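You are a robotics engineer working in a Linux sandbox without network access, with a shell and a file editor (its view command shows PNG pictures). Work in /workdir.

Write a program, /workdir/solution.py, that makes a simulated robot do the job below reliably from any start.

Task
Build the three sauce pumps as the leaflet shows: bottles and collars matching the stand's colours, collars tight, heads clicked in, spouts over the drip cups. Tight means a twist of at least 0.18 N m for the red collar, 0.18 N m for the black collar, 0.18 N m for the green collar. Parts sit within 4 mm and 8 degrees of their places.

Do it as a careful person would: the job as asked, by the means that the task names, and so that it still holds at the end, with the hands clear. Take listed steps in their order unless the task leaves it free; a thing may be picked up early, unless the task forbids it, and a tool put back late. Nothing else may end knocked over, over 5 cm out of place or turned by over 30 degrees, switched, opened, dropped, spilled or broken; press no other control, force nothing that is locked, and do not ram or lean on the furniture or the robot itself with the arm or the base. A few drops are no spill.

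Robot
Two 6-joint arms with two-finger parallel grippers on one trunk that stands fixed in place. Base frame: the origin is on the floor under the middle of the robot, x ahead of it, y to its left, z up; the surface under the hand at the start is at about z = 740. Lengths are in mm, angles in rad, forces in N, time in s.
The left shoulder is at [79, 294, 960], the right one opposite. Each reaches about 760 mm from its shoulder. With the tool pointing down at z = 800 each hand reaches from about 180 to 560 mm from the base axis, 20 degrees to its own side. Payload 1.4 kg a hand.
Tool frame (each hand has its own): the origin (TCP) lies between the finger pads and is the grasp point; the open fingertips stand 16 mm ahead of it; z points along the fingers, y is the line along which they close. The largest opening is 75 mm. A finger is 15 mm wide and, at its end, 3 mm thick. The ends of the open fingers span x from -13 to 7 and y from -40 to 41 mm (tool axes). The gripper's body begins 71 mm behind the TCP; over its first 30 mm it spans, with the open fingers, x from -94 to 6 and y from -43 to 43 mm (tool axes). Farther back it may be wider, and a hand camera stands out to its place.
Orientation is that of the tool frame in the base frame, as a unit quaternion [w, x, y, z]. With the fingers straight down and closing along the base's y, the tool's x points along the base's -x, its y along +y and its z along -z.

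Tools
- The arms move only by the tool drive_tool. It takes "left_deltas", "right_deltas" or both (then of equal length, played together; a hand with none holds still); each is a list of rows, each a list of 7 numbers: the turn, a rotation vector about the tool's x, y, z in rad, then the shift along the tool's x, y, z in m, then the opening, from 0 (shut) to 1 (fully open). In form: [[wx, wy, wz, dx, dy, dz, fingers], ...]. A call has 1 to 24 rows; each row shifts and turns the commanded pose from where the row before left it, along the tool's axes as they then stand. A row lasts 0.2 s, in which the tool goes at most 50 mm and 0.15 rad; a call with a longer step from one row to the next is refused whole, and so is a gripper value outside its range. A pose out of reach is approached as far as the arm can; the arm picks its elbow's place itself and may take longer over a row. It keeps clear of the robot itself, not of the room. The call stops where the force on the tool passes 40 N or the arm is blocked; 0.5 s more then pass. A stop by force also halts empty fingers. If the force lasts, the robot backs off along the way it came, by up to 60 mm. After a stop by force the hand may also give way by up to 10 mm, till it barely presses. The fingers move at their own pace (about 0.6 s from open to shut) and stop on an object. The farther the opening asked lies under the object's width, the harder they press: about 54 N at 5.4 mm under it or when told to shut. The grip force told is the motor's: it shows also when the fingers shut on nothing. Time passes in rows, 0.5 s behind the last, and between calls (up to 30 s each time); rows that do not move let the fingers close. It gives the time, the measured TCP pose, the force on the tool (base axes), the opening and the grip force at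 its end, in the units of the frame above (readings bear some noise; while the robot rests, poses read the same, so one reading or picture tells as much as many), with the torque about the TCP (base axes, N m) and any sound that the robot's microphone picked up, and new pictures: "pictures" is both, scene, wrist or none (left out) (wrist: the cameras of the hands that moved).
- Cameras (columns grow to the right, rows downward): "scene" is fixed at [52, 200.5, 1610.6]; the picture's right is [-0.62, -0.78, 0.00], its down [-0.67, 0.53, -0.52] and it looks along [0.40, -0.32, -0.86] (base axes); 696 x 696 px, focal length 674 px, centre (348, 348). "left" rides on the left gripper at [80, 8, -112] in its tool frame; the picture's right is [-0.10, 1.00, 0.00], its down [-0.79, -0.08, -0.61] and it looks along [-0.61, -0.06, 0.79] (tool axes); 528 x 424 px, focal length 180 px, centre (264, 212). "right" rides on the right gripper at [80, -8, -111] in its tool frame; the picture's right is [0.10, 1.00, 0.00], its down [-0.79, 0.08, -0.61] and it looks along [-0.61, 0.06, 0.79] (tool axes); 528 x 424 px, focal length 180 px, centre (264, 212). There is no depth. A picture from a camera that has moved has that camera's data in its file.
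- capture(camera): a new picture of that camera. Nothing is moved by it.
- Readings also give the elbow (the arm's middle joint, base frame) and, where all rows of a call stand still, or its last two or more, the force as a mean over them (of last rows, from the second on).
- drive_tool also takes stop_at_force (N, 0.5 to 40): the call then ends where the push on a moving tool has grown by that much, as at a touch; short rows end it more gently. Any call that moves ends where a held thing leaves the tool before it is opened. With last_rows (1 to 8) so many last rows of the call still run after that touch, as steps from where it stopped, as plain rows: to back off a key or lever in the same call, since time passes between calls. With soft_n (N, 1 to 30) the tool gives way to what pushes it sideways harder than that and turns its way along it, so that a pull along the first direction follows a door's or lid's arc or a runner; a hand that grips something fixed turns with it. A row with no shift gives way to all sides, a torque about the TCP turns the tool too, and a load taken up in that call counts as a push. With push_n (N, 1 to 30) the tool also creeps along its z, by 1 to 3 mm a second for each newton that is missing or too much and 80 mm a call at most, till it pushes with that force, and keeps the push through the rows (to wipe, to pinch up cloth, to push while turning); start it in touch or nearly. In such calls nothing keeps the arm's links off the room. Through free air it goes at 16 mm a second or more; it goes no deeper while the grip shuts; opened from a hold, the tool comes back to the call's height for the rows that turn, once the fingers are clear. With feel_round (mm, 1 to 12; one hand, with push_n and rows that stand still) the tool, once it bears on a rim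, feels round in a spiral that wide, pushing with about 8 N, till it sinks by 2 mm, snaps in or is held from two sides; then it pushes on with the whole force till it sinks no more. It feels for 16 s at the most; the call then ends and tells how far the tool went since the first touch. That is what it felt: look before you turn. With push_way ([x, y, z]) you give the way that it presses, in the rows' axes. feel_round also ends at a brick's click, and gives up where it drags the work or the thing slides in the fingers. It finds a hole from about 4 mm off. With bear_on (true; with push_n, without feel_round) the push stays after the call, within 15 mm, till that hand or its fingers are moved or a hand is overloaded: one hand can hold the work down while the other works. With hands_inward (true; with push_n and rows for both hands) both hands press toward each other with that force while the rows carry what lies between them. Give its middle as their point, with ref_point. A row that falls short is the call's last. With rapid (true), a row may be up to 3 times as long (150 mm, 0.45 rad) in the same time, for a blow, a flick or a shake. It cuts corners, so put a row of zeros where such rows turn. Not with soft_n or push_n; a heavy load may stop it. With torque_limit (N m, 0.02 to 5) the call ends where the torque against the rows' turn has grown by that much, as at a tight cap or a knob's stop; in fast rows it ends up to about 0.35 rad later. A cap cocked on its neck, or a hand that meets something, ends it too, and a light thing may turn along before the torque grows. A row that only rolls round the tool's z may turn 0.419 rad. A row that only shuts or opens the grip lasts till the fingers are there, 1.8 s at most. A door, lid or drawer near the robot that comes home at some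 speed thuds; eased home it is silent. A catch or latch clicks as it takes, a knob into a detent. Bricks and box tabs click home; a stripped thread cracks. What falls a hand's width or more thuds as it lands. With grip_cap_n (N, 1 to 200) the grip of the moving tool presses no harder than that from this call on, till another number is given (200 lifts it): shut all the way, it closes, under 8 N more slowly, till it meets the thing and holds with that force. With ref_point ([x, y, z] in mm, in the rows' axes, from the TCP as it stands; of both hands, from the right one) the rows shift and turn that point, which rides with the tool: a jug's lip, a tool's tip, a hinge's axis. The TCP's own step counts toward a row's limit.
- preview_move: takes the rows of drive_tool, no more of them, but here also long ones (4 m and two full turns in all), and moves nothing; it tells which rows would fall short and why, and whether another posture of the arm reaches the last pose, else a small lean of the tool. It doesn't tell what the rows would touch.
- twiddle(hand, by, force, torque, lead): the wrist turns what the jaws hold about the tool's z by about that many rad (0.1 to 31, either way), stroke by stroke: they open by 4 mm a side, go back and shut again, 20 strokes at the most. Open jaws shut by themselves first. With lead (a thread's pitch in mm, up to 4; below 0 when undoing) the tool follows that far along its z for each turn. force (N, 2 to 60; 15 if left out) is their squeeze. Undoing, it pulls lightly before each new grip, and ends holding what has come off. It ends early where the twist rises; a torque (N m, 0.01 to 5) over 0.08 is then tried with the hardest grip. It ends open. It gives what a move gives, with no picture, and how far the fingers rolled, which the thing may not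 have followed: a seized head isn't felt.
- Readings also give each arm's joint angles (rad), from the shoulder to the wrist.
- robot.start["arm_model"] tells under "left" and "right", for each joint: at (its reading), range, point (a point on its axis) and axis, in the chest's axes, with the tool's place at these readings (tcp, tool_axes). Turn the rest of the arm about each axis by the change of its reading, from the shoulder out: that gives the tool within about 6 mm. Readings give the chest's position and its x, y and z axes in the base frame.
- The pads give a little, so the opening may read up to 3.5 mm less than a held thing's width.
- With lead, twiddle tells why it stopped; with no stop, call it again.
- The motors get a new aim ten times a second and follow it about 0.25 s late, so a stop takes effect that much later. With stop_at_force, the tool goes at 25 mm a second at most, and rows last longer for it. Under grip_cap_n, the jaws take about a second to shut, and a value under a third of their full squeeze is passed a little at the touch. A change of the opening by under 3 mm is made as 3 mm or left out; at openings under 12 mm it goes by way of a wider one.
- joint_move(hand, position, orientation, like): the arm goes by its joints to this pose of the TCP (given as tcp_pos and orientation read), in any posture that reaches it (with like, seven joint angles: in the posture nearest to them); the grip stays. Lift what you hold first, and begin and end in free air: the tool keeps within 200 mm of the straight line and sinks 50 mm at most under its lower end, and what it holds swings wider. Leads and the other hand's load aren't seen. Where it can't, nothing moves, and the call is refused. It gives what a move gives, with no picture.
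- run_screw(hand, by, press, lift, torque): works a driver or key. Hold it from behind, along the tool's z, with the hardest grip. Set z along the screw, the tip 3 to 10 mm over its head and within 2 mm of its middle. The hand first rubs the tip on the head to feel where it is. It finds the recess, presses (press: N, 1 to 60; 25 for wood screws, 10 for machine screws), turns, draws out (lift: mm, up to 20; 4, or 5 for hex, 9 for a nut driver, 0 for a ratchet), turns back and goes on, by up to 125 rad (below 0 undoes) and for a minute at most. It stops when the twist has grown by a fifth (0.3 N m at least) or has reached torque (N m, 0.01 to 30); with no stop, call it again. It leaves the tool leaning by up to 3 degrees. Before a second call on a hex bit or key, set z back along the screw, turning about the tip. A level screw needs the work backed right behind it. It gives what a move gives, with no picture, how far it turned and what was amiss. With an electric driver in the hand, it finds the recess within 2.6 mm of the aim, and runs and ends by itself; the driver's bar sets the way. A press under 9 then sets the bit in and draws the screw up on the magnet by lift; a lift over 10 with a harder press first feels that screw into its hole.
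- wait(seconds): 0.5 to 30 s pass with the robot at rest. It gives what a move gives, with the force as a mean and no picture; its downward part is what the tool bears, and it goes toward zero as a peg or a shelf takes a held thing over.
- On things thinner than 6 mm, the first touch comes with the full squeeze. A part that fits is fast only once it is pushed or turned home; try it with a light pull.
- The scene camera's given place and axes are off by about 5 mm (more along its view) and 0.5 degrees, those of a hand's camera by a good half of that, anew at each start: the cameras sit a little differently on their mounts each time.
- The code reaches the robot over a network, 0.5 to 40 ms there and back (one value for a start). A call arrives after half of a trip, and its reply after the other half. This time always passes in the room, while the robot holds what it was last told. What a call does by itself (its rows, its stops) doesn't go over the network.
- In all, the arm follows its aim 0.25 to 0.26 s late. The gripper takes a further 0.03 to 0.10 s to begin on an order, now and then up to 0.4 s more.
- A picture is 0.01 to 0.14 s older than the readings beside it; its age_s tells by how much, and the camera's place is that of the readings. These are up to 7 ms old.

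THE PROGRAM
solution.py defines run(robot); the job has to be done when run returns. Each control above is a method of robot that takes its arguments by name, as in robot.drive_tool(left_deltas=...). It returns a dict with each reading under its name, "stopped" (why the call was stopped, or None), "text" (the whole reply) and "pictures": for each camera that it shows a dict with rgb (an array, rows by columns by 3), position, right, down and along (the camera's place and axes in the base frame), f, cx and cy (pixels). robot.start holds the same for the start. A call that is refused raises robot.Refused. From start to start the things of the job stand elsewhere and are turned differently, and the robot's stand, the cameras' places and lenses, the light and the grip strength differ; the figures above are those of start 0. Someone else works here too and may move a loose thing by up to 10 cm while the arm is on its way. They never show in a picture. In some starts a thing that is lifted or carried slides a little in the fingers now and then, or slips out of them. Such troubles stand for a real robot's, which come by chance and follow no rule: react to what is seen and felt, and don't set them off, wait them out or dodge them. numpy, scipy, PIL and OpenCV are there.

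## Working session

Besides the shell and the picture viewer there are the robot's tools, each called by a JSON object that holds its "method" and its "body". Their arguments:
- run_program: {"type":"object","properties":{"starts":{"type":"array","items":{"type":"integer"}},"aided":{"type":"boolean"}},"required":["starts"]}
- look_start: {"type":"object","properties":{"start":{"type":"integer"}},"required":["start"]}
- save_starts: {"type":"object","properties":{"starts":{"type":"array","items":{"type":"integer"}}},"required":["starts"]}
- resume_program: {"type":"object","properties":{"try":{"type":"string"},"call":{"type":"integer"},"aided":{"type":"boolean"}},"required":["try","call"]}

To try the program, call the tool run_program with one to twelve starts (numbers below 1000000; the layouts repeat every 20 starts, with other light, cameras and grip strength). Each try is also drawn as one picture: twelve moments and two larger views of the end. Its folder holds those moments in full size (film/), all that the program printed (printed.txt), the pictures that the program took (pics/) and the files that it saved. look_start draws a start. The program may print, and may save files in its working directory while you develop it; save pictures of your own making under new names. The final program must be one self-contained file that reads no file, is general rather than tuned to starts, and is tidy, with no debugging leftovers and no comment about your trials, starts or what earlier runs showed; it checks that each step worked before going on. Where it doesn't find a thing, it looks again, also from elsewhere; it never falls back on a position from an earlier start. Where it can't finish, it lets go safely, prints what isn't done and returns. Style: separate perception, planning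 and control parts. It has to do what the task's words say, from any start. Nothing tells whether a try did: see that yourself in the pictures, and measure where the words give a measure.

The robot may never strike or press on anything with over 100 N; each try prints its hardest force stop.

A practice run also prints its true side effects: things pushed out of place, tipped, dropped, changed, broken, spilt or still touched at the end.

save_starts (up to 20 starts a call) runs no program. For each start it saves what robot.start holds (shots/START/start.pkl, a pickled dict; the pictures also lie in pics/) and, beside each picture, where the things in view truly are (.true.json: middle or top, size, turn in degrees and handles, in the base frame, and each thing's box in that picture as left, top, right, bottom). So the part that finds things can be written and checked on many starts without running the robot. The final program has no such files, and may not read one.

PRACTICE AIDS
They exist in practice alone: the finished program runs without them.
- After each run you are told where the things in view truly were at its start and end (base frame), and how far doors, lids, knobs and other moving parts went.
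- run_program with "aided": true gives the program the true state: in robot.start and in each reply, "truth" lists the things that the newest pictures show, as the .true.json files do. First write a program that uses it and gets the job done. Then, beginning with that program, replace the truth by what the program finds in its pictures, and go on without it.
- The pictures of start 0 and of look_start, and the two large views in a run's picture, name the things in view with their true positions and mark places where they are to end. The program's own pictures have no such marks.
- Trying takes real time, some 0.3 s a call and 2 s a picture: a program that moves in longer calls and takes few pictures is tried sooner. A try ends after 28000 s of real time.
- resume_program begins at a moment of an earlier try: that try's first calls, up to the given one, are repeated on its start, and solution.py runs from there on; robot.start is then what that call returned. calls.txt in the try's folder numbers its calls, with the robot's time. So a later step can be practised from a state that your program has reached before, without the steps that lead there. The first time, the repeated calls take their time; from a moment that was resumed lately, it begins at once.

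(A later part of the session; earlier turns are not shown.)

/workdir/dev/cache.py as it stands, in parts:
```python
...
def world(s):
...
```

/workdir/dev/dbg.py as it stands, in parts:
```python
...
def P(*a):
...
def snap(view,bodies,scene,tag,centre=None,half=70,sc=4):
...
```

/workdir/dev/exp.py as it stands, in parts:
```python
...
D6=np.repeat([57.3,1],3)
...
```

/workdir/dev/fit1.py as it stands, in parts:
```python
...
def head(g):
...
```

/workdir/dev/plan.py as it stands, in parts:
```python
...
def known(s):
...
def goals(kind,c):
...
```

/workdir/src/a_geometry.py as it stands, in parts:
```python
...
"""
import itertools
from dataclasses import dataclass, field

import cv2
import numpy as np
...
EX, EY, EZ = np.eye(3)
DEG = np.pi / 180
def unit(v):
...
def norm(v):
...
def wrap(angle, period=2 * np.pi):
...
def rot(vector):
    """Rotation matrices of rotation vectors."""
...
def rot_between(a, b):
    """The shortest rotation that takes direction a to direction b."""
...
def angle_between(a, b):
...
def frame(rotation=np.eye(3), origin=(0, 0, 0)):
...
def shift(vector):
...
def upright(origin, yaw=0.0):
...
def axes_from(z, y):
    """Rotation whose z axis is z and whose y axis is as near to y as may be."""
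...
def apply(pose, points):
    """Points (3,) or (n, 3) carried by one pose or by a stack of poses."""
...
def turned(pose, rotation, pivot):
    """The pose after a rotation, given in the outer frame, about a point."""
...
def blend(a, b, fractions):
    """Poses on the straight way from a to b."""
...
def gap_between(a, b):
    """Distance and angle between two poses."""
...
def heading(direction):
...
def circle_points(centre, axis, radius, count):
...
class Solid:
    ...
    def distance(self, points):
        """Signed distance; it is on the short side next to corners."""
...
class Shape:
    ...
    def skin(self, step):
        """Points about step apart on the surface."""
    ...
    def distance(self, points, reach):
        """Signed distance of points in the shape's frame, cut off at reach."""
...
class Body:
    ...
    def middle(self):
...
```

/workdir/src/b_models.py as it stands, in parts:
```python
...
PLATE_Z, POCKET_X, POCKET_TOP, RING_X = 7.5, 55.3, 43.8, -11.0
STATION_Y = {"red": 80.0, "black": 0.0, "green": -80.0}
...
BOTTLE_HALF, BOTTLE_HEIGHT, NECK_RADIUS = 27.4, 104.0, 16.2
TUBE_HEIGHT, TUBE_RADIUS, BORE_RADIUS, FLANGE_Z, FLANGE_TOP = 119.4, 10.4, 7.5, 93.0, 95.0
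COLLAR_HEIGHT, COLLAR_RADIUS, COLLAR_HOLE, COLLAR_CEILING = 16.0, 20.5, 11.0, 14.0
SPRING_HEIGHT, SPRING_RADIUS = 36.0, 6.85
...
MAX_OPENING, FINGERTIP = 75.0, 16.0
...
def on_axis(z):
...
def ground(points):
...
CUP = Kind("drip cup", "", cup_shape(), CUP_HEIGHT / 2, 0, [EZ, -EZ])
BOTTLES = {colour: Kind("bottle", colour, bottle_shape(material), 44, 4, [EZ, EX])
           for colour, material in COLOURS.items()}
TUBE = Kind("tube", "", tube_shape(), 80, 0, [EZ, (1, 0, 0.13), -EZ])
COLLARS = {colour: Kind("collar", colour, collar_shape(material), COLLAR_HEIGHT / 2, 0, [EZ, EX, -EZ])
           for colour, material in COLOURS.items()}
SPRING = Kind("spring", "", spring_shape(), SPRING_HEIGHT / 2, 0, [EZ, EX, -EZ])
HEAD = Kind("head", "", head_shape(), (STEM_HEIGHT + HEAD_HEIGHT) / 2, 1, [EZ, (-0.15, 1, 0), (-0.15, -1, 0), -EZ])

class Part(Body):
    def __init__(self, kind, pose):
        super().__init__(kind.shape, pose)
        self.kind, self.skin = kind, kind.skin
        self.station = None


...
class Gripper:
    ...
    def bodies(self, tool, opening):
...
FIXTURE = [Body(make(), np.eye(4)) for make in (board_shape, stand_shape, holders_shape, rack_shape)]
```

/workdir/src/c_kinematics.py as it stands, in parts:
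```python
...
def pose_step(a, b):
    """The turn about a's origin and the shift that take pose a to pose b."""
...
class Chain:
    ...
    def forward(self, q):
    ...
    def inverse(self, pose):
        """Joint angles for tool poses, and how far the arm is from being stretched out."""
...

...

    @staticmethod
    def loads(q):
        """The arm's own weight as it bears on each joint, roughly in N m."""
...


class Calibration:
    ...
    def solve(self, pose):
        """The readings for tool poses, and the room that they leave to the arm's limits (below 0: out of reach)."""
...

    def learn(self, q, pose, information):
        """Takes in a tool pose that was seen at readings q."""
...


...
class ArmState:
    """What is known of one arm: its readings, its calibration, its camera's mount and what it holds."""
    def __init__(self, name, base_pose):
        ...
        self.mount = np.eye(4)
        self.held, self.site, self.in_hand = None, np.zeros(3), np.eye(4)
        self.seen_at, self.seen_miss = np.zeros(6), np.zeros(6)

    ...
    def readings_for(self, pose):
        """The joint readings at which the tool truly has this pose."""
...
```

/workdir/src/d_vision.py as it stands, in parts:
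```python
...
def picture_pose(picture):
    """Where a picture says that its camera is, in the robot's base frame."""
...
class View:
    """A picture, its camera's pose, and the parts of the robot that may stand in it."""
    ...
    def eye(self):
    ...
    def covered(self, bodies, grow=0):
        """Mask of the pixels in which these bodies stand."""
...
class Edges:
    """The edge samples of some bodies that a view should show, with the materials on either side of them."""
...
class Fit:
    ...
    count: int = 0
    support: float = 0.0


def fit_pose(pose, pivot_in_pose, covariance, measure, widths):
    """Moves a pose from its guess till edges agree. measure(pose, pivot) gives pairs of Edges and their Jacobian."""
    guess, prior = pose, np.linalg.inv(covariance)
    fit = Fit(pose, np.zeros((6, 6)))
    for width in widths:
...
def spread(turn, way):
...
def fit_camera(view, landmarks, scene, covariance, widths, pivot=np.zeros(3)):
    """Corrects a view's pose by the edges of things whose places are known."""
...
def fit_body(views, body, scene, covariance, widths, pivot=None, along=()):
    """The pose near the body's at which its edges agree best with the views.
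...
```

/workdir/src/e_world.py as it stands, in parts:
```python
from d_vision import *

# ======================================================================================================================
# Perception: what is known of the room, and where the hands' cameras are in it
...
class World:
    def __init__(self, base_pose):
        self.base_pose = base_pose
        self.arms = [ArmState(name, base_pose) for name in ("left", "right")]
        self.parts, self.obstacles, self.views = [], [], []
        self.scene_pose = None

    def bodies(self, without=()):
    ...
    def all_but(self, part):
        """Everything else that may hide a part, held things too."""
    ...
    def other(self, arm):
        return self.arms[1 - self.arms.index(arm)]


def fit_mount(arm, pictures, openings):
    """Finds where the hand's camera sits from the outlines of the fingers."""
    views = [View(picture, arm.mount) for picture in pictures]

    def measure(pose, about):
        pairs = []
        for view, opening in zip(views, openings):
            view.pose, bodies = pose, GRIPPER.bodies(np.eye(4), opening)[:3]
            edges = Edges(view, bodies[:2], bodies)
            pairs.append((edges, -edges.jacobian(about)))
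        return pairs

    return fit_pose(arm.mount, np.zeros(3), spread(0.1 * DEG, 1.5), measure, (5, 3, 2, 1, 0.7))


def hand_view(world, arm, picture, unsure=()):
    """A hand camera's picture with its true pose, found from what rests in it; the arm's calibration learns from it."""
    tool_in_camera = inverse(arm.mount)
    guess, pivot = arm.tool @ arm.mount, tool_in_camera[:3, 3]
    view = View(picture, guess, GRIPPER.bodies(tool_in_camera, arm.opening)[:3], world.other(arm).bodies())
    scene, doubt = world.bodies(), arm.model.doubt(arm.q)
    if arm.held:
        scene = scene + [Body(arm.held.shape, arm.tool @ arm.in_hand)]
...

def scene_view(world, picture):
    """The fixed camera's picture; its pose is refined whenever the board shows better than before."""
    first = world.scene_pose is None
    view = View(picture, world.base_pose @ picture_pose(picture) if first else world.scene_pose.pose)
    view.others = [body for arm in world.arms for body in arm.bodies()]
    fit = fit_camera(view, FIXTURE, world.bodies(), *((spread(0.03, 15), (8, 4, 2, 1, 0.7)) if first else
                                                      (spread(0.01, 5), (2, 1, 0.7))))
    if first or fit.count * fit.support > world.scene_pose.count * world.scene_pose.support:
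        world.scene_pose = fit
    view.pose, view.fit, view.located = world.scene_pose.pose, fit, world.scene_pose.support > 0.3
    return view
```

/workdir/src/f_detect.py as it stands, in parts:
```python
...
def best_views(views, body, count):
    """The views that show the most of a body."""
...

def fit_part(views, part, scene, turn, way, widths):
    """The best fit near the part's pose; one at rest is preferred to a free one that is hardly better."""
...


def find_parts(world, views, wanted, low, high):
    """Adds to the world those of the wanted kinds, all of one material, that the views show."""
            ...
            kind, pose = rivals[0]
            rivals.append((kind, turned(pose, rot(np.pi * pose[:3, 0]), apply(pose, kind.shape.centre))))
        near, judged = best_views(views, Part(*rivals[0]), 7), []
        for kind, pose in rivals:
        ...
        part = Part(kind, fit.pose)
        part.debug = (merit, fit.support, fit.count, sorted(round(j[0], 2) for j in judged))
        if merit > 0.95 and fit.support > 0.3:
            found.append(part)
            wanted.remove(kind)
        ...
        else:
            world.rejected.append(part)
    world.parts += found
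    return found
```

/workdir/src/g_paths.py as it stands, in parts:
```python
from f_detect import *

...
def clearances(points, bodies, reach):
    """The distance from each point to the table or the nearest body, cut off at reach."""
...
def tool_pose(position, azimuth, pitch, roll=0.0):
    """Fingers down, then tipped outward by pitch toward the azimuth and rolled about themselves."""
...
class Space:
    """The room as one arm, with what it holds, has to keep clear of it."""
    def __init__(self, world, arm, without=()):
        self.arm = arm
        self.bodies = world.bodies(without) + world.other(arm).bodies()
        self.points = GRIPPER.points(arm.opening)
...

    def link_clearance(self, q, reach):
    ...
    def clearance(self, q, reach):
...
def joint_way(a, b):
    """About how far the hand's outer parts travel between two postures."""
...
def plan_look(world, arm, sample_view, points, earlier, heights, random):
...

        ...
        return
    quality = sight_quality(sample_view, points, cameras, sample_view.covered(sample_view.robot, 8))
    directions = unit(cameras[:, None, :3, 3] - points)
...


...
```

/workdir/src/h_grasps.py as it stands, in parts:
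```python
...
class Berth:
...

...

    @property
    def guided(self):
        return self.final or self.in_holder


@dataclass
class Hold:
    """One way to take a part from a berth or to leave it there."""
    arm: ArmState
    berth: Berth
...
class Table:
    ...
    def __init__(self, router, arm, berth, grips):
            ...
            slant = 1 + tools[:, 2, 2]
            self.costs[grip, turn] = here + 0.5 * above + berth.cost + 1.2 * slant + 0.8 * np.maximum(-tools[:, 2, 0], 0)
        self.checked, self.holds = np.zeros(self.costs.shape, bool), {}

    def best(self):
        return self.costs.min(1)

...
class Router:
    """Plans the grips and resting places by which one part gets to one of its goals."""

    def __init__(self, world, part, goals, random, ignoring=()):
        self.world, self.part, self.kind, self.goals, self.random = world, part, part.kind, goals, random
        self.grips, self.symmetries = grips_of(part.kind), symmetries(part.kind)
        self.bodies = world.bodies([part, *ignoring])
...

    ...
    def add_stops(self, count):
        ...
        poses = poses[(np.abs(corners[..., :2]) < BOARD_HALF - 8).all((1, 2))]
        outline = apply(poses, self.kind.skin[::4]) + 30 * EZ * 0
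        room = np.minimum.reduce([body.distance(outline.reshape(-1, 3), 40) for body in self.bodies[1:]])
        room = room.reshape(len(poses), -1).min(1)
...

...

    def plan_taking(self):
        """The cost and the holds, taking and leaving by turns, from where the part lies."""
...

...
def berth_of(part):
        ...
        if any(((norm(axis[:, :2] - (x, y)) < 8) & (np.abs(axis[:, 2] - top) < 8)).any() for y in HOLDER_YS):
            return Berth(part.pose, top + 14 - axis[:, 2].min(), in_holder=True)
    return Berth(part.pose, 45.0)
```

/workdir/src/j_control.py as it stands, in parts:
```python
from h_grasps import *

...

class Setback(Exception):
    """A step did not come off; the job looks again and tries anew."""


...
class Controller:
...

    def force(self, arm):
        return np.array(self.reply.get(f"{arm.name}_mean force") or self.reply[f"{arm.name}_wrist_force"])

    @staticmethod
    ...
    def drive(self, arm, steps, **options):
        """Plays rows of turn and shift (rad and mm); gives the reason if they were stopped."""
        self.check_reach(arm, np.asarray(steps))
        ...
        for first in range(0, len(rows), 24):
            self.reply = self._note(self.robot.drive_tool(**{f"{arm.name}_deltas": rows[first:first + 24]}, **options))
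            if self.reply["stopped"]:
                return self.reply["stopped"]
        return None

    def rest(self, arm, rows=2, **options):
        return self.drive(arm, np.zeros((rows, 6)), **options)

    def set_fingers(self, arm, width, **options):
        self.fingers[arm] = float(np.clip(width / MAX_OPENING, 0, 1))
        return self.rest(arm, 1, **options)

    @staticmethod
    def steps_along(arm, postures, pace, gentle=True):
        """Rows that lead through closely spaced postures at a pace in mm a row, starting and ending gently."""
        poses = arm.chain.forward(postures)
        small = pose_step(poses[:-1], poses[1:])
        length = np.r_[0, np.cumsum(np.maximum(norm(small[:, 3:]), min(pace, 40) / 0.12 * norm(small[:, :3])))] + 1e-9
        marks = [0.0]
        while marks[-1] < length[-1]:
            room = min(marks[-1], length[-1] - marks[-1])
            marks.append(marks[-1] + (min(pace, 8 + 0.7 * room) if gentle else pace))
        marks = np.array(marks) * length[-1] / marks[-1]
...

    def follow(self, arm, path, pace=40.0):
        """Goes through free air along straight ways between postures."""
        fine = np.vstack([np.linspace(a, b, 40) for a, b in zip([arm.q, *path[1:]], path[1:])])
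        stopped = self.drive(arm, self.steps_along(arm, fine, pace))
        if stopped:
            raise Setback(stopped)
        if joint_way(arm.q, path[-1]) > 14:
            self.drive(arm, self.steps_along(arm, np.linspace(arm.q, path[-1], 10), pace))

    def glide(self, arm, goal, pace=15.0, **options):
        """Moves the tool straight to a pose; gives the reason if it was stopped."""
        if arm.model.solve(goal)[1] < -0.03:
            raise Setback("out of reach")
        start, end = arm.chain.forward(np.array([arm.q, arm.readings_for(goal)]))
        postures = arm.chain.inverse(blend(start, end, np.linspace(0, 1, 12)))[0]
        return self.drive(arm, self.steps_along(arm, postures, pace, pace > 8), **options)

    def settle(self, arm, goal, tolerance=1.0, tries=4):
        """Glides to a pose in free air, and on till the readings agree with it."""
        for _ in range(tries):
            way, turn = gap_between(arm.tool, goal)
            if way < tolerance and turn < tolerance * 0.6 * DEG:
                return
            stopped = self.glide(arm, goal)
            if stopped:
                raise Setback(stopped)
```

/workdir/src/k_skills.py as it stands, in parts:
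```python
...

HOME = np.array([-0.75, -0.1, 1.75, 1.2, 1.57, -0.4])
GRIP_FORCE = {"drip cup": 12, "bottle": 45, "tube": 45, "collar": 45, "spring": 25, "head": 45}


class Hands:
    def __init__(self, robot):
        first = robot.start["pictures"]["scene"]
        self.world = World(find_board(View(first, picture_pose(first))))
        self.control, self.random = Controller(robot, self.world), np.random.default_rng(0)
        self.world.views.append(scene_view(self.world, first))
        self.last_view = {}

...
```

```bash
cd /workdir; cat dev/cache.py; cat runs/008_start110/solution.py | head -70; cat dev/show.py dev/mont.py; ls cache | head -50; ls runs | tr '\n' ' '; df -h /workdir | tail -1; free -m
```

```text
from replay import *
os.makedirs('/workdir/cache',exist_ok=True)
def world(s):
    p=f'/workdir/cache/w{s}.pkl'
    if not os.path.exists(p):
        W=survey(s); del W.log; pickle.dump(W,open(p,'wb'))
    return pickle.load(open(p,'rb'))
def ortho(views,z=5,res=1.0,box=(-230,260,-470,450),best=3):
    x,y=np.meshgrid(np.arange(box[1],box[0],-res),np.arange(box[3],box[2],-res),indexing='ij'); P=np.stack([x,y,0*x+z],-1)
    ims,ws=[],[]
    for v in views:
        uv,d=v.project(P); m=sample(v.covered(v.robot,4).astype(np.uint8),uv,cv2.INTER_NEAREST)
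        w=v.inside(uv,d)*(m==0)*v.focal/np.maximum(d,1)*unit(v.eye-P)[...,2]**3
        ims.append(sample(v.balanced(),uv,cv2.INTER_CUBIC)); ws.append(w)
    ws=np.array(ws)**4+1e-12; return np.clip((np.array(ims)*ws[...,None]).sum(0)/ws.sum(0)[...,None],0,255).astype(np.uint8)
import sys; sys.path[:0]=['/workdir/src','/workdir/dev']
from j_control import *
import pickle,time
np.set_printoptions(precision=2,suppress=True,linewidth=200)
def run(robot):
    out=open('out.txt','w'); log=[]
    def P(*a): print(*a,file=out,flush=True)
    pic=robot.start['pictures']['scene']; W=World(find_board(View(pic,picture_pose(pic)))); C=Controller(robot,W)
    def keep(cam,pic,tag=''):
        p=dict(pic); p['rgb']=cv2.imencode('.png',pic['rgb'])[1]
        log.append(dict(cam=cam,pic=p,tag=tag,read={k:v for k,v in C.reply.items() if k not in('pictures','truth','text','arm_model')})); return pic
    v=scene_view(W,keep('scene',pic)); P('scene',v.fit.count,v.fit.support)
    W.obstacles=[Body(Shape(UNKNOWN).box((190,-600,-10),(400,400,300)).finish(),np.eye(4))]
    x,y=np.meshgrid(np.arange(-190,211,40.),np.arange(-440,421,40.)); pts=np.stack([x,y,0*x+10],-1).reshape(-1,3); earlier=[]; sv={}
    rng=np.random.default_rng(0)
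    def look(arm,pic):
        t=time.time(); ob=W.obstacles; W.obstacles=[]; before=arm.tool; v=hand_view(W,arm,pic); sv[arm]=v; W.obstacles=ob
        P(arm.name,v.located,v.fit.count,round(v.fit.support,2),'pred err',np.array(gap_between(before,arm.tool))*(1,57.3),'resid',arm.seen_miss*np.repeat([57.3,1],3),round(time.time()-t,2))
        earlier.append((v.eye,sight_quality(v,pts,v.pose,v.covered(v.robot,8))*in_sight(FIXTURE,v.eye,pts)))
    for arm in W.arms:
        pics=[keep(arm.name,robot.start['pictures'][arm.name],'mount')]; ops=[arm.opening]
        C.set_fingers(arm,25); C.rest(arm); pics.append(keep(arm.name,C.picture(arm.name),'mount')); ops.append(arm.opening)
        f=fit_mount(arm,pics,ops); P('mount',pose_step(arm.mount,f.pose),f.count,f.support); arm.mount=f.pose
        look(arm,pics[-1])
    for arm,n in zip(W.arms,(6,9)):
        home=arm.q.copy(); home=np.array([-0.75,-0.1,1.75,1.2,1.57,-0.4])
        other=W.other(arm)
        if arm.name=='left':
            C.follow(other,plan_path(Space(W,other),home))
        for k in range(n):
            t=time.time()
            for q,gain in plan_look(W,arm,sv[arm],pts[pts[:,1]*arm.side>-200 if arm.side<0 else pts[:,1]>80],[(e,s[pts[:,1]*arm.side>-200 if arm.side<0 else pts[:,1]>80]) for e,s in earlier],(190,260) if k<2 or arm.side>0 else (150,230),rng):
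                path=plan_path(Space(W,arm),q)
                if path is not None: break
            P('  plan',round(gain,1),len(path),round(time.time()-t,2),arm.model.tool(q)[:3,3])
            C.follow(arm,path); look(arm,keep(arm.name,C.picture(arm.name)))
        C.follow(arm,plan_path(Space(W,arm),home))
    v=scene_view(W,keep('scene',C.picture('scene'))); P('scene',v.fit.count,v.fit.support)
    for arm in W.arms: P(arm.model.numbers/arm.model.SPREAD)
    pickle.dump(log,open('log.pkl','wb'))
import sys,glob,cv2; sys.path.insert(0,'/workdir/dev')
from mont import montage
"usage: show.py run first last [cols] [filter]"
d=glob.glob(f'/workdir/runs/{sys.argv[1]}*')[0]; a,b=int(sys.argv[2]),int(sys.argv[3])
F=[f for f in sorted(glob.glob(d+'/dbg/*.jpg')) if a<=int(f.split('/')[-1][:4])<=b and (len(sys.argv)<6 or sys.argv[5] in f)]
cols=int(sys.argv[4]) if len(sys.argv)>4 else 4; w=min(560,1600//cols)
montage([cv2.resize(i:=cv2.imread(f)[...,::-1],(w,w*i.shape[0]//i.shape[1]),interpolation=cv2.INTER_AREA) for f in F[:cols*4]],cols,'/workdir/pics/m.png'); print(len(F))
import numpy as np, cv2, pickle, sys
def montage(ims,cols,path,scale=1.0,labels=None):
    h=max(i.shape[0] for i in ims); w=max(i.shape[1] for i in ims); rows=(len(ims)+cols-1)//cols
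    M=np.zeros((rows*h,cols*w,3),np.uint8)
    for k,i in enumerate(ims):
        i=np.ascontiguousarray(i.copy())
        if labels is not None: cv2.putText(i,str(labels[k]),(4,16),cv2.FONT_HERSHEY_SIMPLEX,0.55,(255,0,255),2)
        M[k//cols*h:k//cols*h+i.shape[0],k%cols*w:k%cols*w+i.shape[1]]=i
    if scale!=1: M=cv2.resize(M,None,fx=scale,fy=scale,interpolation=cv2.INTER_CUBIC if scale>1 else cv2.INTER_AREA)
    cv2.imwrite(path,M[...,::-1])
p0.pkl
p1.pkl
p10.pkl
p11.pkl
p12.pkl
p13.pkl
p14.pkl
p15.pkl
p16.pkl
p17.pkl
p18.pkl
p19.pkl
p2.pkl
p3.pkl
p4.pkl
p5.pkl
p6.pkl
p7.pkl
p8.pkl
p9.pkl
w0.pkl
w1.pkl
w10.pkl
w11.pkl
w12.pkl
w13.pkl
w14.pkl
w15.pkl
w16.pkl
w17.pkl
w18.pkl
w19.pkl
w2.pkl
w3.pkl
w4.pkl
w5.pkl
w6.pkl
w7.pkl
w8.pkl
w9.pkl
002_start0 003_start0 004_start0 005_start0 005_start20 005_start40 006_start1 007_start100 007_start101 007_start102 007_start103 007_start104 007_start105 007_start106 007_start107 007_start108 007_start109 008_start110 008_start111 008_start112 008_start113 008_start114 008_start115 008_start116 008_start117 008_start118 008_start119 009_start0 010_start0 011_start0 012_start0 013_start0 014_start0 015_start0 016_start0 017_start0 018_start0 019_start0 020_start0 021_start0 022_start0 023_start0 024_start0 025_start0 026_start0 027_start0 028_start0 029_start0 030_start0 031_start0 /dev/vda        252G  2.8G   79G   4% /
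               total        used        free      shared  buff/cache   available
Mem:            3984         305        3555          13         346        3679
Swap:              0           0           0
```

View /workdir/start0/pics/000_scene.png

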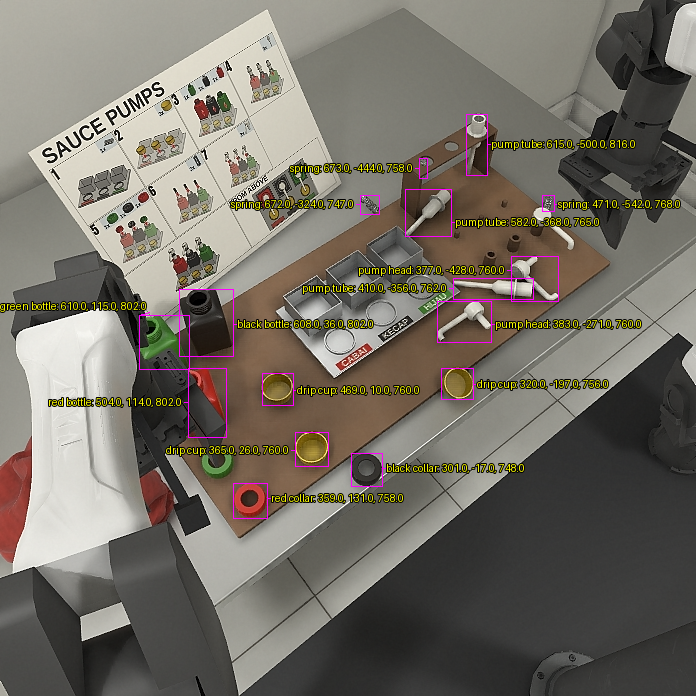

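```bash
cd /workdir; mkdir -p old && cp -r src old/src_ctx4 && cp dev/exp.py old/
python - <<'EOF'
import re
def sub(path, old, new):
    s=open(path).read(); assert s.count(old)==1,(path,old,s.count(old)); open(path,'w').write(s.replace(old,new))
sub('src/a_geometry.py','import itertools\nfrom dataclasses import dataclass, field\n','import itertools\nfrom collections import Counter\nfrom dataclasses import dataclass\n')
sub('src/b_models.py','''class Part(Body):
    def __init__(self, kind, pose):
        super().__init__(kind.shape, pose)
        self.kind, self.skin = kind, kind.skin
        self.station = None
''','''KIT = [BOTTLES["green"], BOTTLES["red"], BOTTLES["black"], *COLLARS.values()] + 3 * [CUP, TUBE, HEAD, SPRING]


class Part(Body):
    """station names the pump that the part has been put into, and fast tells that it is screwed or clicked home."""

    def __init__(self, kind, pose):
        super().__init__(kind.shape, pose)
        self.kind, self.skin = kind, kind.skin
        self.station, self.fast = None, False


@dataclass(frozen=True)
class Fitting:
    """How a part goes into a pump.

    Its tip, a height in its own frame, passes the level of the mouth with so much play, and it comes to rest at the
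    level of the seat. It may be let go above that by any of the drops. guides names the parts that lie under it.
    """
    tip: float
    mouth: float
    seat: float
    play: float
    drops: tuple
    guides: tuple = ()


NECK_TOP = PLATE_Z + BOTTLE_HEIGHT
TUBE_TOP = NECK_TOP - FLANGE_Z + TUBE_HEIGHT
SPRING_TOP = TUBE_TOP + 12
THREAD_PITCH, TIGHT_LEVEL, CLICKED_LEVEL, SPOUT_HEADING = 3.0, 100.0, 123.3, np.pi

# In the leaflet's order.
FITTINGS = {
    "drip cup": Fitting(0, PLATE_Z + 3, PLATE_Z, 2.5, (0,)),
    "bottle": Fitting(0, POCKET_TOP, PLATE_Z, 2.5, (0, 10)),
    "tube": Fitting(0, NECK_TOP, NECK_TOP - FLANGE_Z, 3.0, (0, 12, 24), ("bottle",)),
    "collar": Fitting(COLLAR_CEILING, TUBE_TOP, 106.0, 0.6, (1,), ("tube", "bottle")),
    "spring": Fitting(0, TUBE_TOP, SPRING_TOP - SPRING_HEIGHT, 0.6, (2, 8, 13), ("tube", "collar", "bottle")),
    "head": Fitting(0, SPRING_TOP, 127.0, 0.6, (0,), ("tube", "collar", "bottle", "spring")),
}
''')
sub('src/d_vision.py','''    @property
    def robot(self):
        """riders are given in the camera's frame and go with it; others stand in the room."""
        return [Body(b.shape, self.pose @ b.pose) for b in self.riders] + self.others
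''','''    @property
    def own_hand(self):
        """riders are given in the camera's frame and go with it; others stand in the room."""
        return [Body(b.shape, self.pose @ b.pose) for b in self.riders]

    @property
    def robot(self):
        return self.own_hand + self.others
''')
sub('src/d_vision.py','''    support: float = 0.0

''','''    support: float = 0.0

    @property
    def good(self):
        return self.support > 0.25 and self.count > 15

''')
sub('src/e_world.py','''    def __init__(self, base_pose):
        self.base_pose = base_pose
        self.arms = [ArmState(name, base_pose) for name in ("left", "right")]
        self.parts, self.obstacles, self.views = [], [], []
        self.scene_pose = None
''','''    """unseen holds room that is shunned till it has been looked at, and doubted the places where a part was not."""

    def __init__(self, base_pose):
        self.base_pose = base_pose
        self.arms = [ArmState(name, base_pose) for name in ("left", "right")]
        self.parts, self.obstacles, self.unseen, self.doubted = [], [], [], []
        self.scene_pose = None
        self.rejected = []  #dbg
''')
sub('src/e_world.py','''        return self.arms[1 - self.arms.index(arm)]
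''','''        return self.arms[1 - self.arms.index(arm)]

    def missing(self):
        return list((Counter(KIT) - Counter(part.kind for part in self.parts)).elements())

    def loose(self):
        return [body for body in self.bodies() if isinstance(body, Part) and body.station is None]

    def seated(self, name, colour):
        return next((part for part in self.parts if part.kind.name == name and part.station == colour), None)

    def stack(self, name, colour):
        """The parts of a pump that guide the named one, the foremost first."""
        return [self.seated(guide, colour) for guide in FITTINGS[name].guides]

    def spot(self, name, colour, level):
        """The point at a level on the axis along which the named part goes in."""
        for guide in self.stack(name, colour)[:1]:
            return apply(guide.pose, on_axis(level - guide.pose[2, 3]))
        return np.array([RING_X if name == CUP.name else POCKET_X, STATION_Y[colour], level])

    def forget(self, part):
        self.parts.remove(part)
        self.doubted.append(part.middle)
''')
s=open('src/e_world.py').read()
s=s[:s.index('def scene_view')]+'''def scene_view(world, picture):
    view = View(picture, world.base_pose @ picture_pose(picture) if world.scene_pose is None else world.scene_pose)
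    view.others = [body for arm in world.arms for body in arm.bodies()]
    return view


def locate_scene_camera(world, view):
    world.scene_pose = fit_camera(view, FIXTURE, world.bodies(), spread(0.03, 15), (8, 4, 2, 1, 0.7)).pose


def follow_board(world, view):
    """The board is loose. If the fixed camera shows it pushed, all that does not ride on it gets its new place."""
    others = [body for body in world.all_but(None) if body not in FIXTURE]

    def fit(turn, way, widths):
        covariance = np.diag(np.square([1e-5, 1e-5, turn, way, way, 1e-3]))
        return fit_body([view], FIXTURE[0], others, covariance, widths, along=FIXTURE[1:])

    still, pushed = fit(1e-5, 1e-3, (1,)), fit(0.05, 20, (14, 7, 3, 1.5, 1))
    if pushed.support < max(0.3, still.support + 0.08):
        return
    back = inverse(pushed.pose)
    P('BOARD MOVED', pose_step(np.eye(4), pushed.pose) * D6, still.support, pushed.support)  #dbg
    view.pose = world.scene_pose = back @ world.scene_pose
    for body in world.obstacles + [part for part in world.loose() if ground(part.middle) < 0]:
        body.pose = back @ body.pose
    for arm in world.arms:
        arm.model.move_frame(back)
        arm.seen_miss = np.zeros(6)
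'''
s=s.replace('from d_vision import *\n','from d_vision import *\nfrom dbg import P, D6, snap, tell_truth  #dbg\n')
open('src/e_world.py','w').write(s)
sub('src/c_kinematics.py','''    def learn(self, q, pose, information):''','''    def move_frame(self, motion):
        self.base_guess, self.poses = motion @ self.base_guess, [motion @ pose for pose in self.poses]

    def learn(self, q, pose, information):''')
sub('src/c_kinematics.py','''        self.held, self.site, self.in_hand = None, np.zeros(3), np.eye(4)
''','''        self.held, self.site, self.in_hand, self.held_width = None, np.zeros(3), np.eye(4), 0.0
''')
sub('src/f_detect.py','''        part.debug = (merit, fit.support, fit.count, sorted(round(j[0], 2) for j in judged))
        if merit > 0.95 and fit.support > 0.3:
''','''        part.debug = (merit, fit.support, fit.count, sorted(round(j[0], 2) for j in judged))  #dbg
        doubts = sum(norm(part.middle - place) < 15 for place in world.doubted)
        if merit > 0.95 + 0.15 * doubts and fit.support > 0.3:
''')
sub('src/f_detect.py','''        else:
            world.rejected.append(part)
    world.parts += found
    return found
''','''        else:  #dbg
            world.rejected.append(part)  #dbg
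    world.parts += found
    for part in found: P('  found', part.kind, part.middle, 'up', part.pose[2, 2], np.array(part.debug[:2]) * 10, tell_truth(part))  #dbg


def find_missing(world, views, low, high, names=tuple(FITTINGS)):
    """Adds to the world the missing parts, of these names, that the views show between two corners."""
    for name in ("bottle", "drip cup", "collar", "tube", "spring"):
        missing = [kind for kind in world.missing() if kind.name in names]
        missing = [kind for kind in missing if kind.name == name or (name, kind) == ("tube", HEAD)]
        for material in dict.fromkeys(kind.material for kind in missing):
            find_parts(world, views, [kind for kind in missing if kind.material == material], low, high)
''')
sub('src/f_detect.py','''            rivals.append((kind, turned(pose, rot(np.pi * pose[:3, 0]), apply(pose, kind.shape.centre))))
''','''            rivals.append((kind, flipped(kind, pose)))
''')
sub('src/f_detect.py','''def fit_part(views''','''def flipped(kind, pose):
    return turned(pose, rot(np.pi * pose[:3, 0]), apply(pose, kind.shape.centre))


def fit_part(views''')
sub('src/g_paths.py','from f_detect import *','from f_track import *')
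sub('src/g_paths.py','world.bodies(without) + world.other(arm).bodies()','world.bodies(without) + world.unseen + world.other(arm).bodies()')
sub('src/g_paths.py','sample_view.covered(sample_view.robot, 8)','sample_view.covered(sample_view.own_hand, 8)')
EOF
cat > src/f_track.py <<'EOF'
from f_detect import *

# ======================================================================================================================
# Perception: keeping track of the parts that are known
# ======================================================================================================================

FINE, COARSE = (2.5, 1.2, 0.7, 0.6), (6, 3, 1.5, 1, 0.7)


def farthest_shift(part, pose):
    """How far a part's surface would have to go for it to take this pose; a turn that does not show is left out."""
    points = part.kind.corners if part.kind.turns else np.outer([0, part.shape.corners[:, 2].max()], EZ)
    tilt = angle_between(part.pose[:3, 2], pose[:3, 2]) * part.shape.radius
    return max(norm(apply(pose, points) - apply(part.pose, points)).max(), tilt)


def refit_resting(world, part, views, turn=2 * DEG, way=1.5, may_flip=False):
    """Corrects the pose of a part that lies loose, if the views bear it out."""
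    scene = world.all_but(part)
    fit = fit_part(views, part, scene, turn, way, (3, 1.5, 1, 0.7))
    if may_flip and part.kind.name in ("bottle", "drip cup", "collar"):
        rival = fit_part(views, Part(part.kind, flipped(part.kind, part.pose)), scene, turn, 2 * way, COARSE)
        P('  flip', fit.support, rival.support)  #dbg
        upright_bias = 0.05 * np.sign(np.round(part.pose[2, 2]))
        fit = rival if rival.support > fit.support + 0.02 + upright_bias else fit
    P('  refit', part.kind, pose_step(part.pose @ shift(part.shape.centre), fit.pose @ shift(part.shape.centre)) * D6, fit.count, fit.support)  #dbg
    if fit.good:
        part.pose = fit.pose
    snap(views[0], [part], world.bodies(), 'refit', part.middle)  #dbg
    return fit


def refit_seated(world, part, views, pivot, way=1.5, rise=0.05, along=()):
    """Corrects the place of a part that stands plumb, and of those that go along with it."""
    turn = 0.02 if along or part.kind is not HEAD else 0.1
    scene = [body for body in world.all_but(part) if body not in along]
    fit = fit_body(views, part, scene, np.diag(np.square([0.0025, 0.0025, turn, way, way, rise])),
                   FINE if way < 3 else COARSE, pivot, along)
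    P('  seated' if not along else '  track', part.kind, apply(fit.pose, pivot) - apply(part.pose, pivot), fit.count, fit.support)  #dbg
    if fit.support > 0.2 and fit.count > 8:
        motion = fit.pose @ inverse(part.pose)
        for body in (part, *along):
            body.pose = motion @ body.pose
    return fit


def track_stack(world, stack, view, level):
    """Corrects the place of a pump's parts as one."""
    return refit_seated(world, stack[0], [view], on_axis(level - stack[0].pose[2, 3]), along=stack[1:])


def fit_held(world, arm, view, swing, slide, fall, widths):
    """The held part's pose, if it may have swung between the pads, slid across the line of sight and sunk."""
    part, tool = arm.held, arm.tool[:3, :3]
    sight = axes_from(apply(part.pose, arm.site) - view.eye, tool[:, 1])
    down = EZ - tool[:, 1] * tool[2, 1]
    covariance = block_diag(tool * np.square([0.7 * DEG, swing, 0.7 * DEG]) @ tool.T,
                            sight * np.square([slide, 0.5, 0.05]) @ sight.T + fall ** 2 * np.outer(down, down))
    return fit_body([view], part, world.all_but(part), covariance, widths, arm.site)


def set_held(arm, pose):
    P('  in hand', arm.held.kind, pose_step(arm.in_hand @ shift(arm.site), inverse(arm.tool) @ pose @ shift(arm.site)) * D6)  #dbg
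    arm.held.pose, arm.in_hand = pose, inverse(arm.tool) @ pose


def refit_held(world, arm, view, swing=0.7 * DEG):
    fit = fit_held(world, arm, view, swing, 1.2, 0, FINE)
    if fit.good:
        set_held(arm, fit.pose)
    return fit


def notice_slip(world, arm, view):
    """Corrects the held part's pose in the hand only if another one fits clearly better; tells whether it did."""
    firm = fit_held(world, arm, view, 0.3 * DEG, 0.4, 0, FINE[1:])
    slipped = max((fit_held(world, arm, view, *doubt) for doubt in (
        (3 * DEG, 1.0, 2.0, FINE), (8 * DEG, 1.5, 6.0, COARSE), (20 * DEG, 2.0, 10.0, (12, *COARSE)))),
        key=lambda fit: fit.support)
    moved = farthest_shift(arm.held, slipped.pose)
    P('  slip?', firm.count, firm.support, slipped.count, slipped.support, moved)  #dbg
    slid = slipped.good and slipped.support > firm.support + 0.07 and moved > 1
    if slid:
        set_held(arm, slipped.pose)
    snap(view, [arm.held], world.all_but(None), 'slipped' if slid else 'held', arm.held.middle)  #dbg
    return slid


def set_depth(arm, view, point, level):
    """Moves the held part along the line of sight till this point of it lies at a level that is known."""
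    sight = apply(arm.held.pose, point) - view.eye
    rise = np.clip(level - apply(arm.held.pose, point)[2], -6, 6)
    set_held(arm, shift(rise * sight * sight[2] / (sight[2] ** 2 + 0.02 * sight @ sight)) @ arm.held.pose)


def check_loose_parts(world, views, low, high):
    """Corrects the loose parts between two corners, and strikes out those that the views show to be gone."""
    for part in world.loose():
        near = best_views(views, part, 5) if (part.middle > low).all() and (part.middle < high).all() else []
        if near:
            fit = refit_resting(world, part, near, 4 * DEG, 2.5)
            if fit.count > 60 and fit.support < 0.3:
                world.parts.remove(part)
                P('  struck out', part.kind, part.middle)  #dbg
EOF
cat > src/i_plans.py <<'EOF'
from h_grasps import *

# ======================================================================================================================
# Planning: where parts go in the pumps, and the strokes that turn them there
# ======================================================================================================================


def spout_headings(world, head, colour):
    """Headings from which the spout can be swung over its cup without meeting another pump."""
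    others = [part for part in world.parts if part.station not in (None, colour)]
    headings = [SPOUT_HEADING]
    for way in (1, -1):
        for angle in SPOUT_HEADING + way * np.arange(1, 14) * 10 * DEG:
            pose = upright(world.spot("head", colour, FITTINGS["head"].seat), angle)
            if clearances(apply(pose, head.skin), others, 10).min() < 8:
                break
            headings.append(angle)
    return np.array(headings)


def berths_in_pump(world, part, colour):
    name = part.kind.name
    fitting = FITTINGS[name]
    headings = spout_headings(world, part, colour) if part.kind is HEAD else [SPOUT_HEADING]
    return [Berth(upright(world.spot(name, colour, fitting.seat + drop), angle),
                  max(fitting.mouth + 12 - fitting.seat - drop, 25), drop / 10 + 0.4 * abs(angle - SPOUT_HEADING), True)
            for drop in fitting.drops for angle in headings]


def plumb(pose, point):
    """The pose stood upright about a point in its own frame."""
    return turned(pose, rot_between(pose[:3, 2], EZ), apply(pose, point))


def tool_over(arm, tip, target):
    """The tool's pose at which the held part stands plumb with its tip at the target."""
    pose = plumb(arm.held.pose, tip)
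    if arm.held.kind.turns == 4:
        pose = turned(pose, rot(-wrap(heading(pose[:3, 0]), np.pi / 2) * EZ), apply(pose, tip))
    return shift(target - apply(pose, tip)) @ pose @ inverse(arm.in_hand)


def plan_sighting(world, arm, sample_view, stack, mouth):
    """A pose beside the mouth from which the hand's camera sees the most of it past the held part; None without any."""
    tools = np.array([tool_over(arm, np.zeros(3), point) for point in circle_points(mouth + 12 * EZ, EZ, 28, 8)[0]])
    q, room = arm.model.solve(tools)
    free = (room > 0.02) & (Space(world, arm).clearance(q, 8) > 5)

    def shown(tool):
        sample_view.pose = tool @ arm.mount
        return len(Edges(sample_view, stack[:1], stack + [Body(arm.held.shape, tool @ arm.in_hand)]))

    return max(tools[free], key=shown, default=None)


@dataclass
class Stroke:
    """A grip about a seated part's axis, given for an axis through the origin, and the angle that it can swing by."""
    arm: ArmState
    grip: np.ndarray
    hand_way: np.ndarray
    opening: float
    angle: float


def plan_stroke(world, part, centre, width, wanted):
    """The grip at the centre that turns a part best by the wanted angle about the vertical; None without any."""
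    step, opening, options = 5 * DEG, width + 2 * FINGER_ROOM, []
    for arm, tilt, depth in itertools.product(world.arms, np.arange(0, 71, 10) * DEG, (6, 10)):
        space = Space(world, arm, [part])
        space.bodies = world.bodies([part])
        azimuths = heading(centre - arm.root) + np.copysign(step, wanted) * np.arange(-26, 27)
        grips = tool_pose(np.zeros(3), azimuths, tilt) @ shift((-PAD_X, 0, -depth))
        tools = shift(centre) @ grips
        cost, q = posture_cost(arm, tools)
        usable = np.flatnonzero(cost < NO_WAY)
        if not len(usable):
            continue
        room = clearances(hand_points(tools[usable], opening), space.bodies, 10).min(1)
        cost[usable] += crowding(room - 2) + crowding(space.link_clearance(q[usable], 15) - 6)
        for first in np.flatnonzero(cost < NO_WAY):
            worst = np.maximum.accumulate(cost[first:first + 1 + int(min(abs(wanted), 2.6) / step + 0.99)])
            angles = np.minimum(step * np.arange(len(worst)), abs(wanted))
            total = worst + 0.5 * np.maximum((abs(wanted) + 0.01) / (angles + 0.01), 1 + 2 * (angles < abs(wanted)))
            options.append((total.min() + 0.5 * tilt + 0.03 * depth, space, grips[first], angles[total.argmin()]))
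    for cost, space, grip, angle in sorted(options, key=lambda option: option[0]):
        if cost >= NO_WAY:
            break
        for way in 50 * unit([EZ - grip[:3, 2], EZ, -grip[:3, 2]]):
            tools = shift(centre + np.linspace(0, 1, 7)[:, None] * way) @ grip
            shut = part.distance(hand_points(tools[:1], width + 2)[0], 3).min()
            if shut > 0 and posture_cost(space.arm, tools)[0].max() < NO_WAY and clearances(
                    hand_points(tools, opening), space.bodies + [part], 4).min() > 2.5:
                return Stroke(space.arm, grip, way, opening, np.copysign(angle, wanted))
    return None
EOF
python - <<'EOF'
def sub(path, old, new):
    s=open(path).read(); assert s.count(old)==1,(path,old,s.count(old)); open(path,'w').write(s.replace(old,new))
p='/workdir/src/h_grasps.py'
sub(p,'''    def __init__(self, world, part, goals, random, ignoring=()):
        self.world, self.part, self.kind, self.goals, self.random = world, part, part.kind, goals, random
''','''    def __init__(self, world, part, goals, random, failed=(), ignoring=()):
        self.world, self.part, self.kind, self.goals, self.random = world, part, part.kind, goals, random
        self.failed = failed
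''')
sub(p,'''    """Plans the grips and resting places by which one part gets to one of its goals."""
''','''    """Plans the grips and resting places by which one part gets to one of its goals.

    It shuns the tool poses that have failed, and plans as if the parts that it is ignoring were gone.
    """
''')
sub(p,'''            self.costs[grip, turn] = here + 0.5 * above + berth.cost + 1.2 * slant + 0.8 * np.maximum(-tools[:, 2, 0], 0)
''','''            self.costs[grip, turn] = here + 0.5 * above + berth.cost + 1.2 * slant + 0.8 * np.maximum(-tools[:, 2, 0], 0)
            for failed in router.failed:
                unlike = norm(pose_step(failed, tools) / np.repeat([0.35, 15], 3))
                self.costs[grip, turn] += 2.5 * np.exp(-unlike ** 2)
''')
sub(p,'''        outline = apply(poses, self.kind.skin[::4]) + 30 * EZ * 0
''','''        outline = apply(poses, self.kind.skin[::4])
''')
sub(p,'''    def plan_taking(self):''','''    def aim_at_free_places(self, away_from=None):
        """Takes for its goals the free places on the board, those near a point aside."""
        self.add_stops(90)
        self.goals = [stop for stop in self.stops if away_from is None or norm(stop.pose[:3, 3] - away_from) > 130]
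        return self

    def plan_taking(self):''')
sub(p,'''            return Berth(part.pose, top + 14 - axis[:, 2].min(), in_holder=True)
''','''            return Berth(part.pose, top + 14 - axis[:, 2].min(), in_holder=True)
    if any(norm(part.middle[:2] - (POCKET_X, y)) < 30 for y in STATION_Y.values()):
        lowest = apply(part.pose, part.kind.corners)[:, 2].min()
        return Berth(part.pose, max(FITTINGS[part.kind.name].mouth + 14 - lowest, 25), in_holder=True)
''')
p='/workdir/src/j_control.py'
sub(p,'from h_grasps import *','from i_plans import *')
sub(p,'''class Setback(Exception):
    """A step did not come off; the job looks again and tries anew."""
''','''HOME = np.array([-0.75, -0.1, 1.75, 1.2, 1.57, -0.4])
LIGHT_PUSH, SINK_PER_ROW = 3.0, 1.9


class Setback(Exception):
    """A step did not come off; the job looks again, about the place if one is given, and tries anew."""

    def __init__(self, reason, place=None):
        super().__init__(reason)
        self.place = place
''')
sub(p,'''======


HOME''','''======

HOME''')
sub(p,'''    def force(self, arm):
        return np.array(self.reply.get(f"{arm.name}_mean force") or self.reply[f"{arm.name}_wrist_force"])
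''','''    def force(self, arm):  #dbg
        return np.array(self.reply.get(f"{arm.name}_mean force") or self.reply[f"{arm.name}_wrist_force"])  #dbg

    def twist(self, arm):
        return self.reply[f"{arm.name}_wrist_torque"][2]

    def heard_click(self):
        return any(sound in self.reply["text"].partition("heard")[2] for sound in ("snap", "click"))
''')
sub(p,'''            self.reply = self._note(self.robot.drive_tool(**{f"{arm.name}_deltas": rows[first:first + 24]}, **options))
            if self.reply["stopped"]:
                return self.reply["stopped"]
        return None
''','''            try:
                reply = self.robot.drive_tool(**{f"{arm.name}_deltas": rows[first:first + 24]}, **options)
            except self.robot.Refused as refusal:
                raise Setback(str(refusal)) from refusal
            self.reply = self._note(reply)
            if reply["stopped"]:
                raise Setback(reply["stopped"])
            if arm.held and arm.opening < arm.held_width - 4:
                raise Setback(f"the {arm.held.kind} has left the hand")
''')
sub(p,'''        """Plays rows of turn and shift (rad and mm); gives the reason if they were stopped."""''','''        """Plays rows of turn and shift, in rad and mm."""''')
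s=open(p).read()
s=s[:s.index('    def rest(self')]+'''    def rest(self, arm, rows=2, **options):
        self.drive(arm, np.zeros((rows, 6)), **options)

    def set_fingers(self, arm, width, **options):
        self.fingers[arm] = float(np.clip(width / MAX_OPENING, 0, 1))
        self.rest(arm, 1, **options)

    def shut(self, arm, force):
        self.set_fingers(arm, 0, grip_cap_n=force)
        self.rest(arm)

    def release(self, arm, width):
        arm.held = None
        self.set_fingers(arm, width)
        self.rest(arm)

'''+s[s.index('    @staticmethod\n    def steps_along'):s.index('    def follow(')]+'''    def follow(self, arm, path, pace=40.0):
        """Goes through free air along straight ways between postures."""
        fine = np.vstack([np.linspace(a, b, 40) for a, b in zip([arm.q, *path[1:]], path[1:])])
        self.drive(arm, self.steps_along(arm, fine, pace))
        if joint_way(arm.q, path[-1]) > 14:
            self.drive(arm, self.steps_along(arm, np.linspace(arm.q, path[-1], 10), pace))

    def go(self, arm, posture):
        """Takes the arm to a posture by a free way, with the other arm out of it."""
        if posture is not HOME:
            self.park(self.world.other(arm))
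        path = plan_path(Space(self.world, arm), posture)
        if path is None:
            raise Setback("no free way")
        self.follow(arm, path)

    def park(self, arm):
        if joint_way(arm.q, HOME) > 60:
            self.go(arm, HOME)

    def glide(self, arm, goal, pace=15.0, **options):
        """Moves the tool straight to a pose."""
        if arm.model.solve(goal)[1] < -0.03:
            raise Setback("out of reach")
        start, end = arm.chain.forward(np.array([arm.q, arm.readings_for(goal)]))
        postures = arm.chain.inverse(blend(start, end, np.linspace(0, 1, 12)))[0]
        self.drive(arm, self.steps_along(arm, postures, pace, pace > 8), **options)

    def settle(self, arm, goal, tolerance=1.0, tries=3):
        """Glides to a pose in free air, and on till the readings agree with it."""
        for _ in range(tries):
            way, turn = gap_between(arm.tool, goal)
            if way < tolerance and turn < tolerance * 0.6 * DEG:
                return
            self.glide(arm, goal)

    @staticmethod
    def downward(arm, force):
        """The options of a call that pushes straight down."""
        return {"push_n": force, "push_way": [float(v) for v in -arm.tool[2, :3]]}

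    def press(self, arm, force, rows):
        self.rest(arm, rows, **self.downward(arm, force))

    def sink(self, arm, distance):
        """Lowers the tool with a light push till it has gone that far or is held up; gives how far it went."""
        start, gone = arm.tool[2, 3], 0.0
        while gone < distance - 1.5:
            rows = int(np.clip((distance - gone) / SINK_PER_ROW + 0.5, 2, 12))
            self.press(arm, LIGHT_PUSH, rows)
            before, gone = gone, start - arm.tool[2, 3]
            P('  sink', rows, gone - before, self.force(arm))  #dbg
            if gone - before < 0.4 * SINK_PER_ROW * rows:
                break
        return gone

    def swing(self, arm, centre, angle, **options):
        """Turns the tool about the vertical through a point."""
        angles = np.linspace(0, angle, int(abs(angle) / 0.1) + 3)[1:]
        postures = np.array([arm.q] + [arm.readings_for(turned(arm.tool, rot(a * EZ), centre)) for a in angles])
        self.drive(arm, self.steps_along(arm, postures, 40, False), **options)
'''
open(p,'w').write(s)
EOF
git -C /workdir status 2>/dev/null | head -2; ls runs/031_start0; grep -c . runs/031_start0/replies.txt; grep -h -i "heard" runs/*/replies.txt | cut -c1-260 | sed 's/.*|//' | sort | uniq -c | sort -rn | head -20
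```

```text
calls.txt
dbg
film
film.png
out.txt
pics
printed.txt
replies.txt
solution.py
19
      2  right joints allow a turn about the tool's z of: [2.443, -1.745] heard: snap
      1  right joints allow a turn about the tool's z of: [2.618, -1.396] heard: pop
```

```bash
cd /workdir; cat runs/*/replies.txt | sed 's/.*|//' | sed -E 's/[-0-9.]+/N/g' | sed -E "s/(left|right) joints allow a turn about the tool's z of: \[N, N\]//g" | sort | uniq -c | sort -rn | head -20; tail -5 runs/031_start0/printed.txt | cut -c1-400; head -c 600 runs/031_start0/calls.txt; ls runs/031_start0/pics | head -5; du -sh runs
```

```text
    573  
      2   stops so far: N, the hardest at N N stopped in row N (right hand): the force on the tool passed its limit at N N (the readings are from after the stop); the commanded pose is now the measured one
      2   heard: snap
      1   the right tool went since the first touch: [N, N, N]
      1   stopped in row N (right hand): the torque grew by the amount asked; the commanded pose is now the measured one
      1   stopped in row N (right hand): the force on the tool changed by as much as was asked; the commanded pose now lies on the row's line, as far along as the tool got
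      1   heard: pop
1 1.0 s drive_tool
2 1.9 s drive_tool
3 1.9 s capture
4 3.1 s drive_tool
5 4.0 s drive_tool
6 4.0 s capture
7 4.0 s capture
8 5.0 s drive_tool
9 5.9 s drive_tool
10 5.9 s capture
11 6.8 s drive_tool
12 7.7 s drive_tool
13 7.7 s capture
14 7.8 s capture
15 9.9 s drive_tool
16 13.9 s drive_tool
17 13.9 s capture
18 19.5 s drive_tool
19 20.6 s drive_tool
20 20.6 s capture
21 24.6 s drive_tool
22 27.0 s drive_tool
23 27.0 s capture
24 31.2 s drive_tool
25 31.2 s capture
26 33.7 s drive_tool
27 33.7 s capture
28 37.8 s drive_tool
29 37.8 s capture
30 39.1 s drive_tool
31 43.8 s drive_tool
32 43.8 s469_scene.json
469_scene.png
471_scene.json
471_scene.png
472_right.json
976M	runs
```

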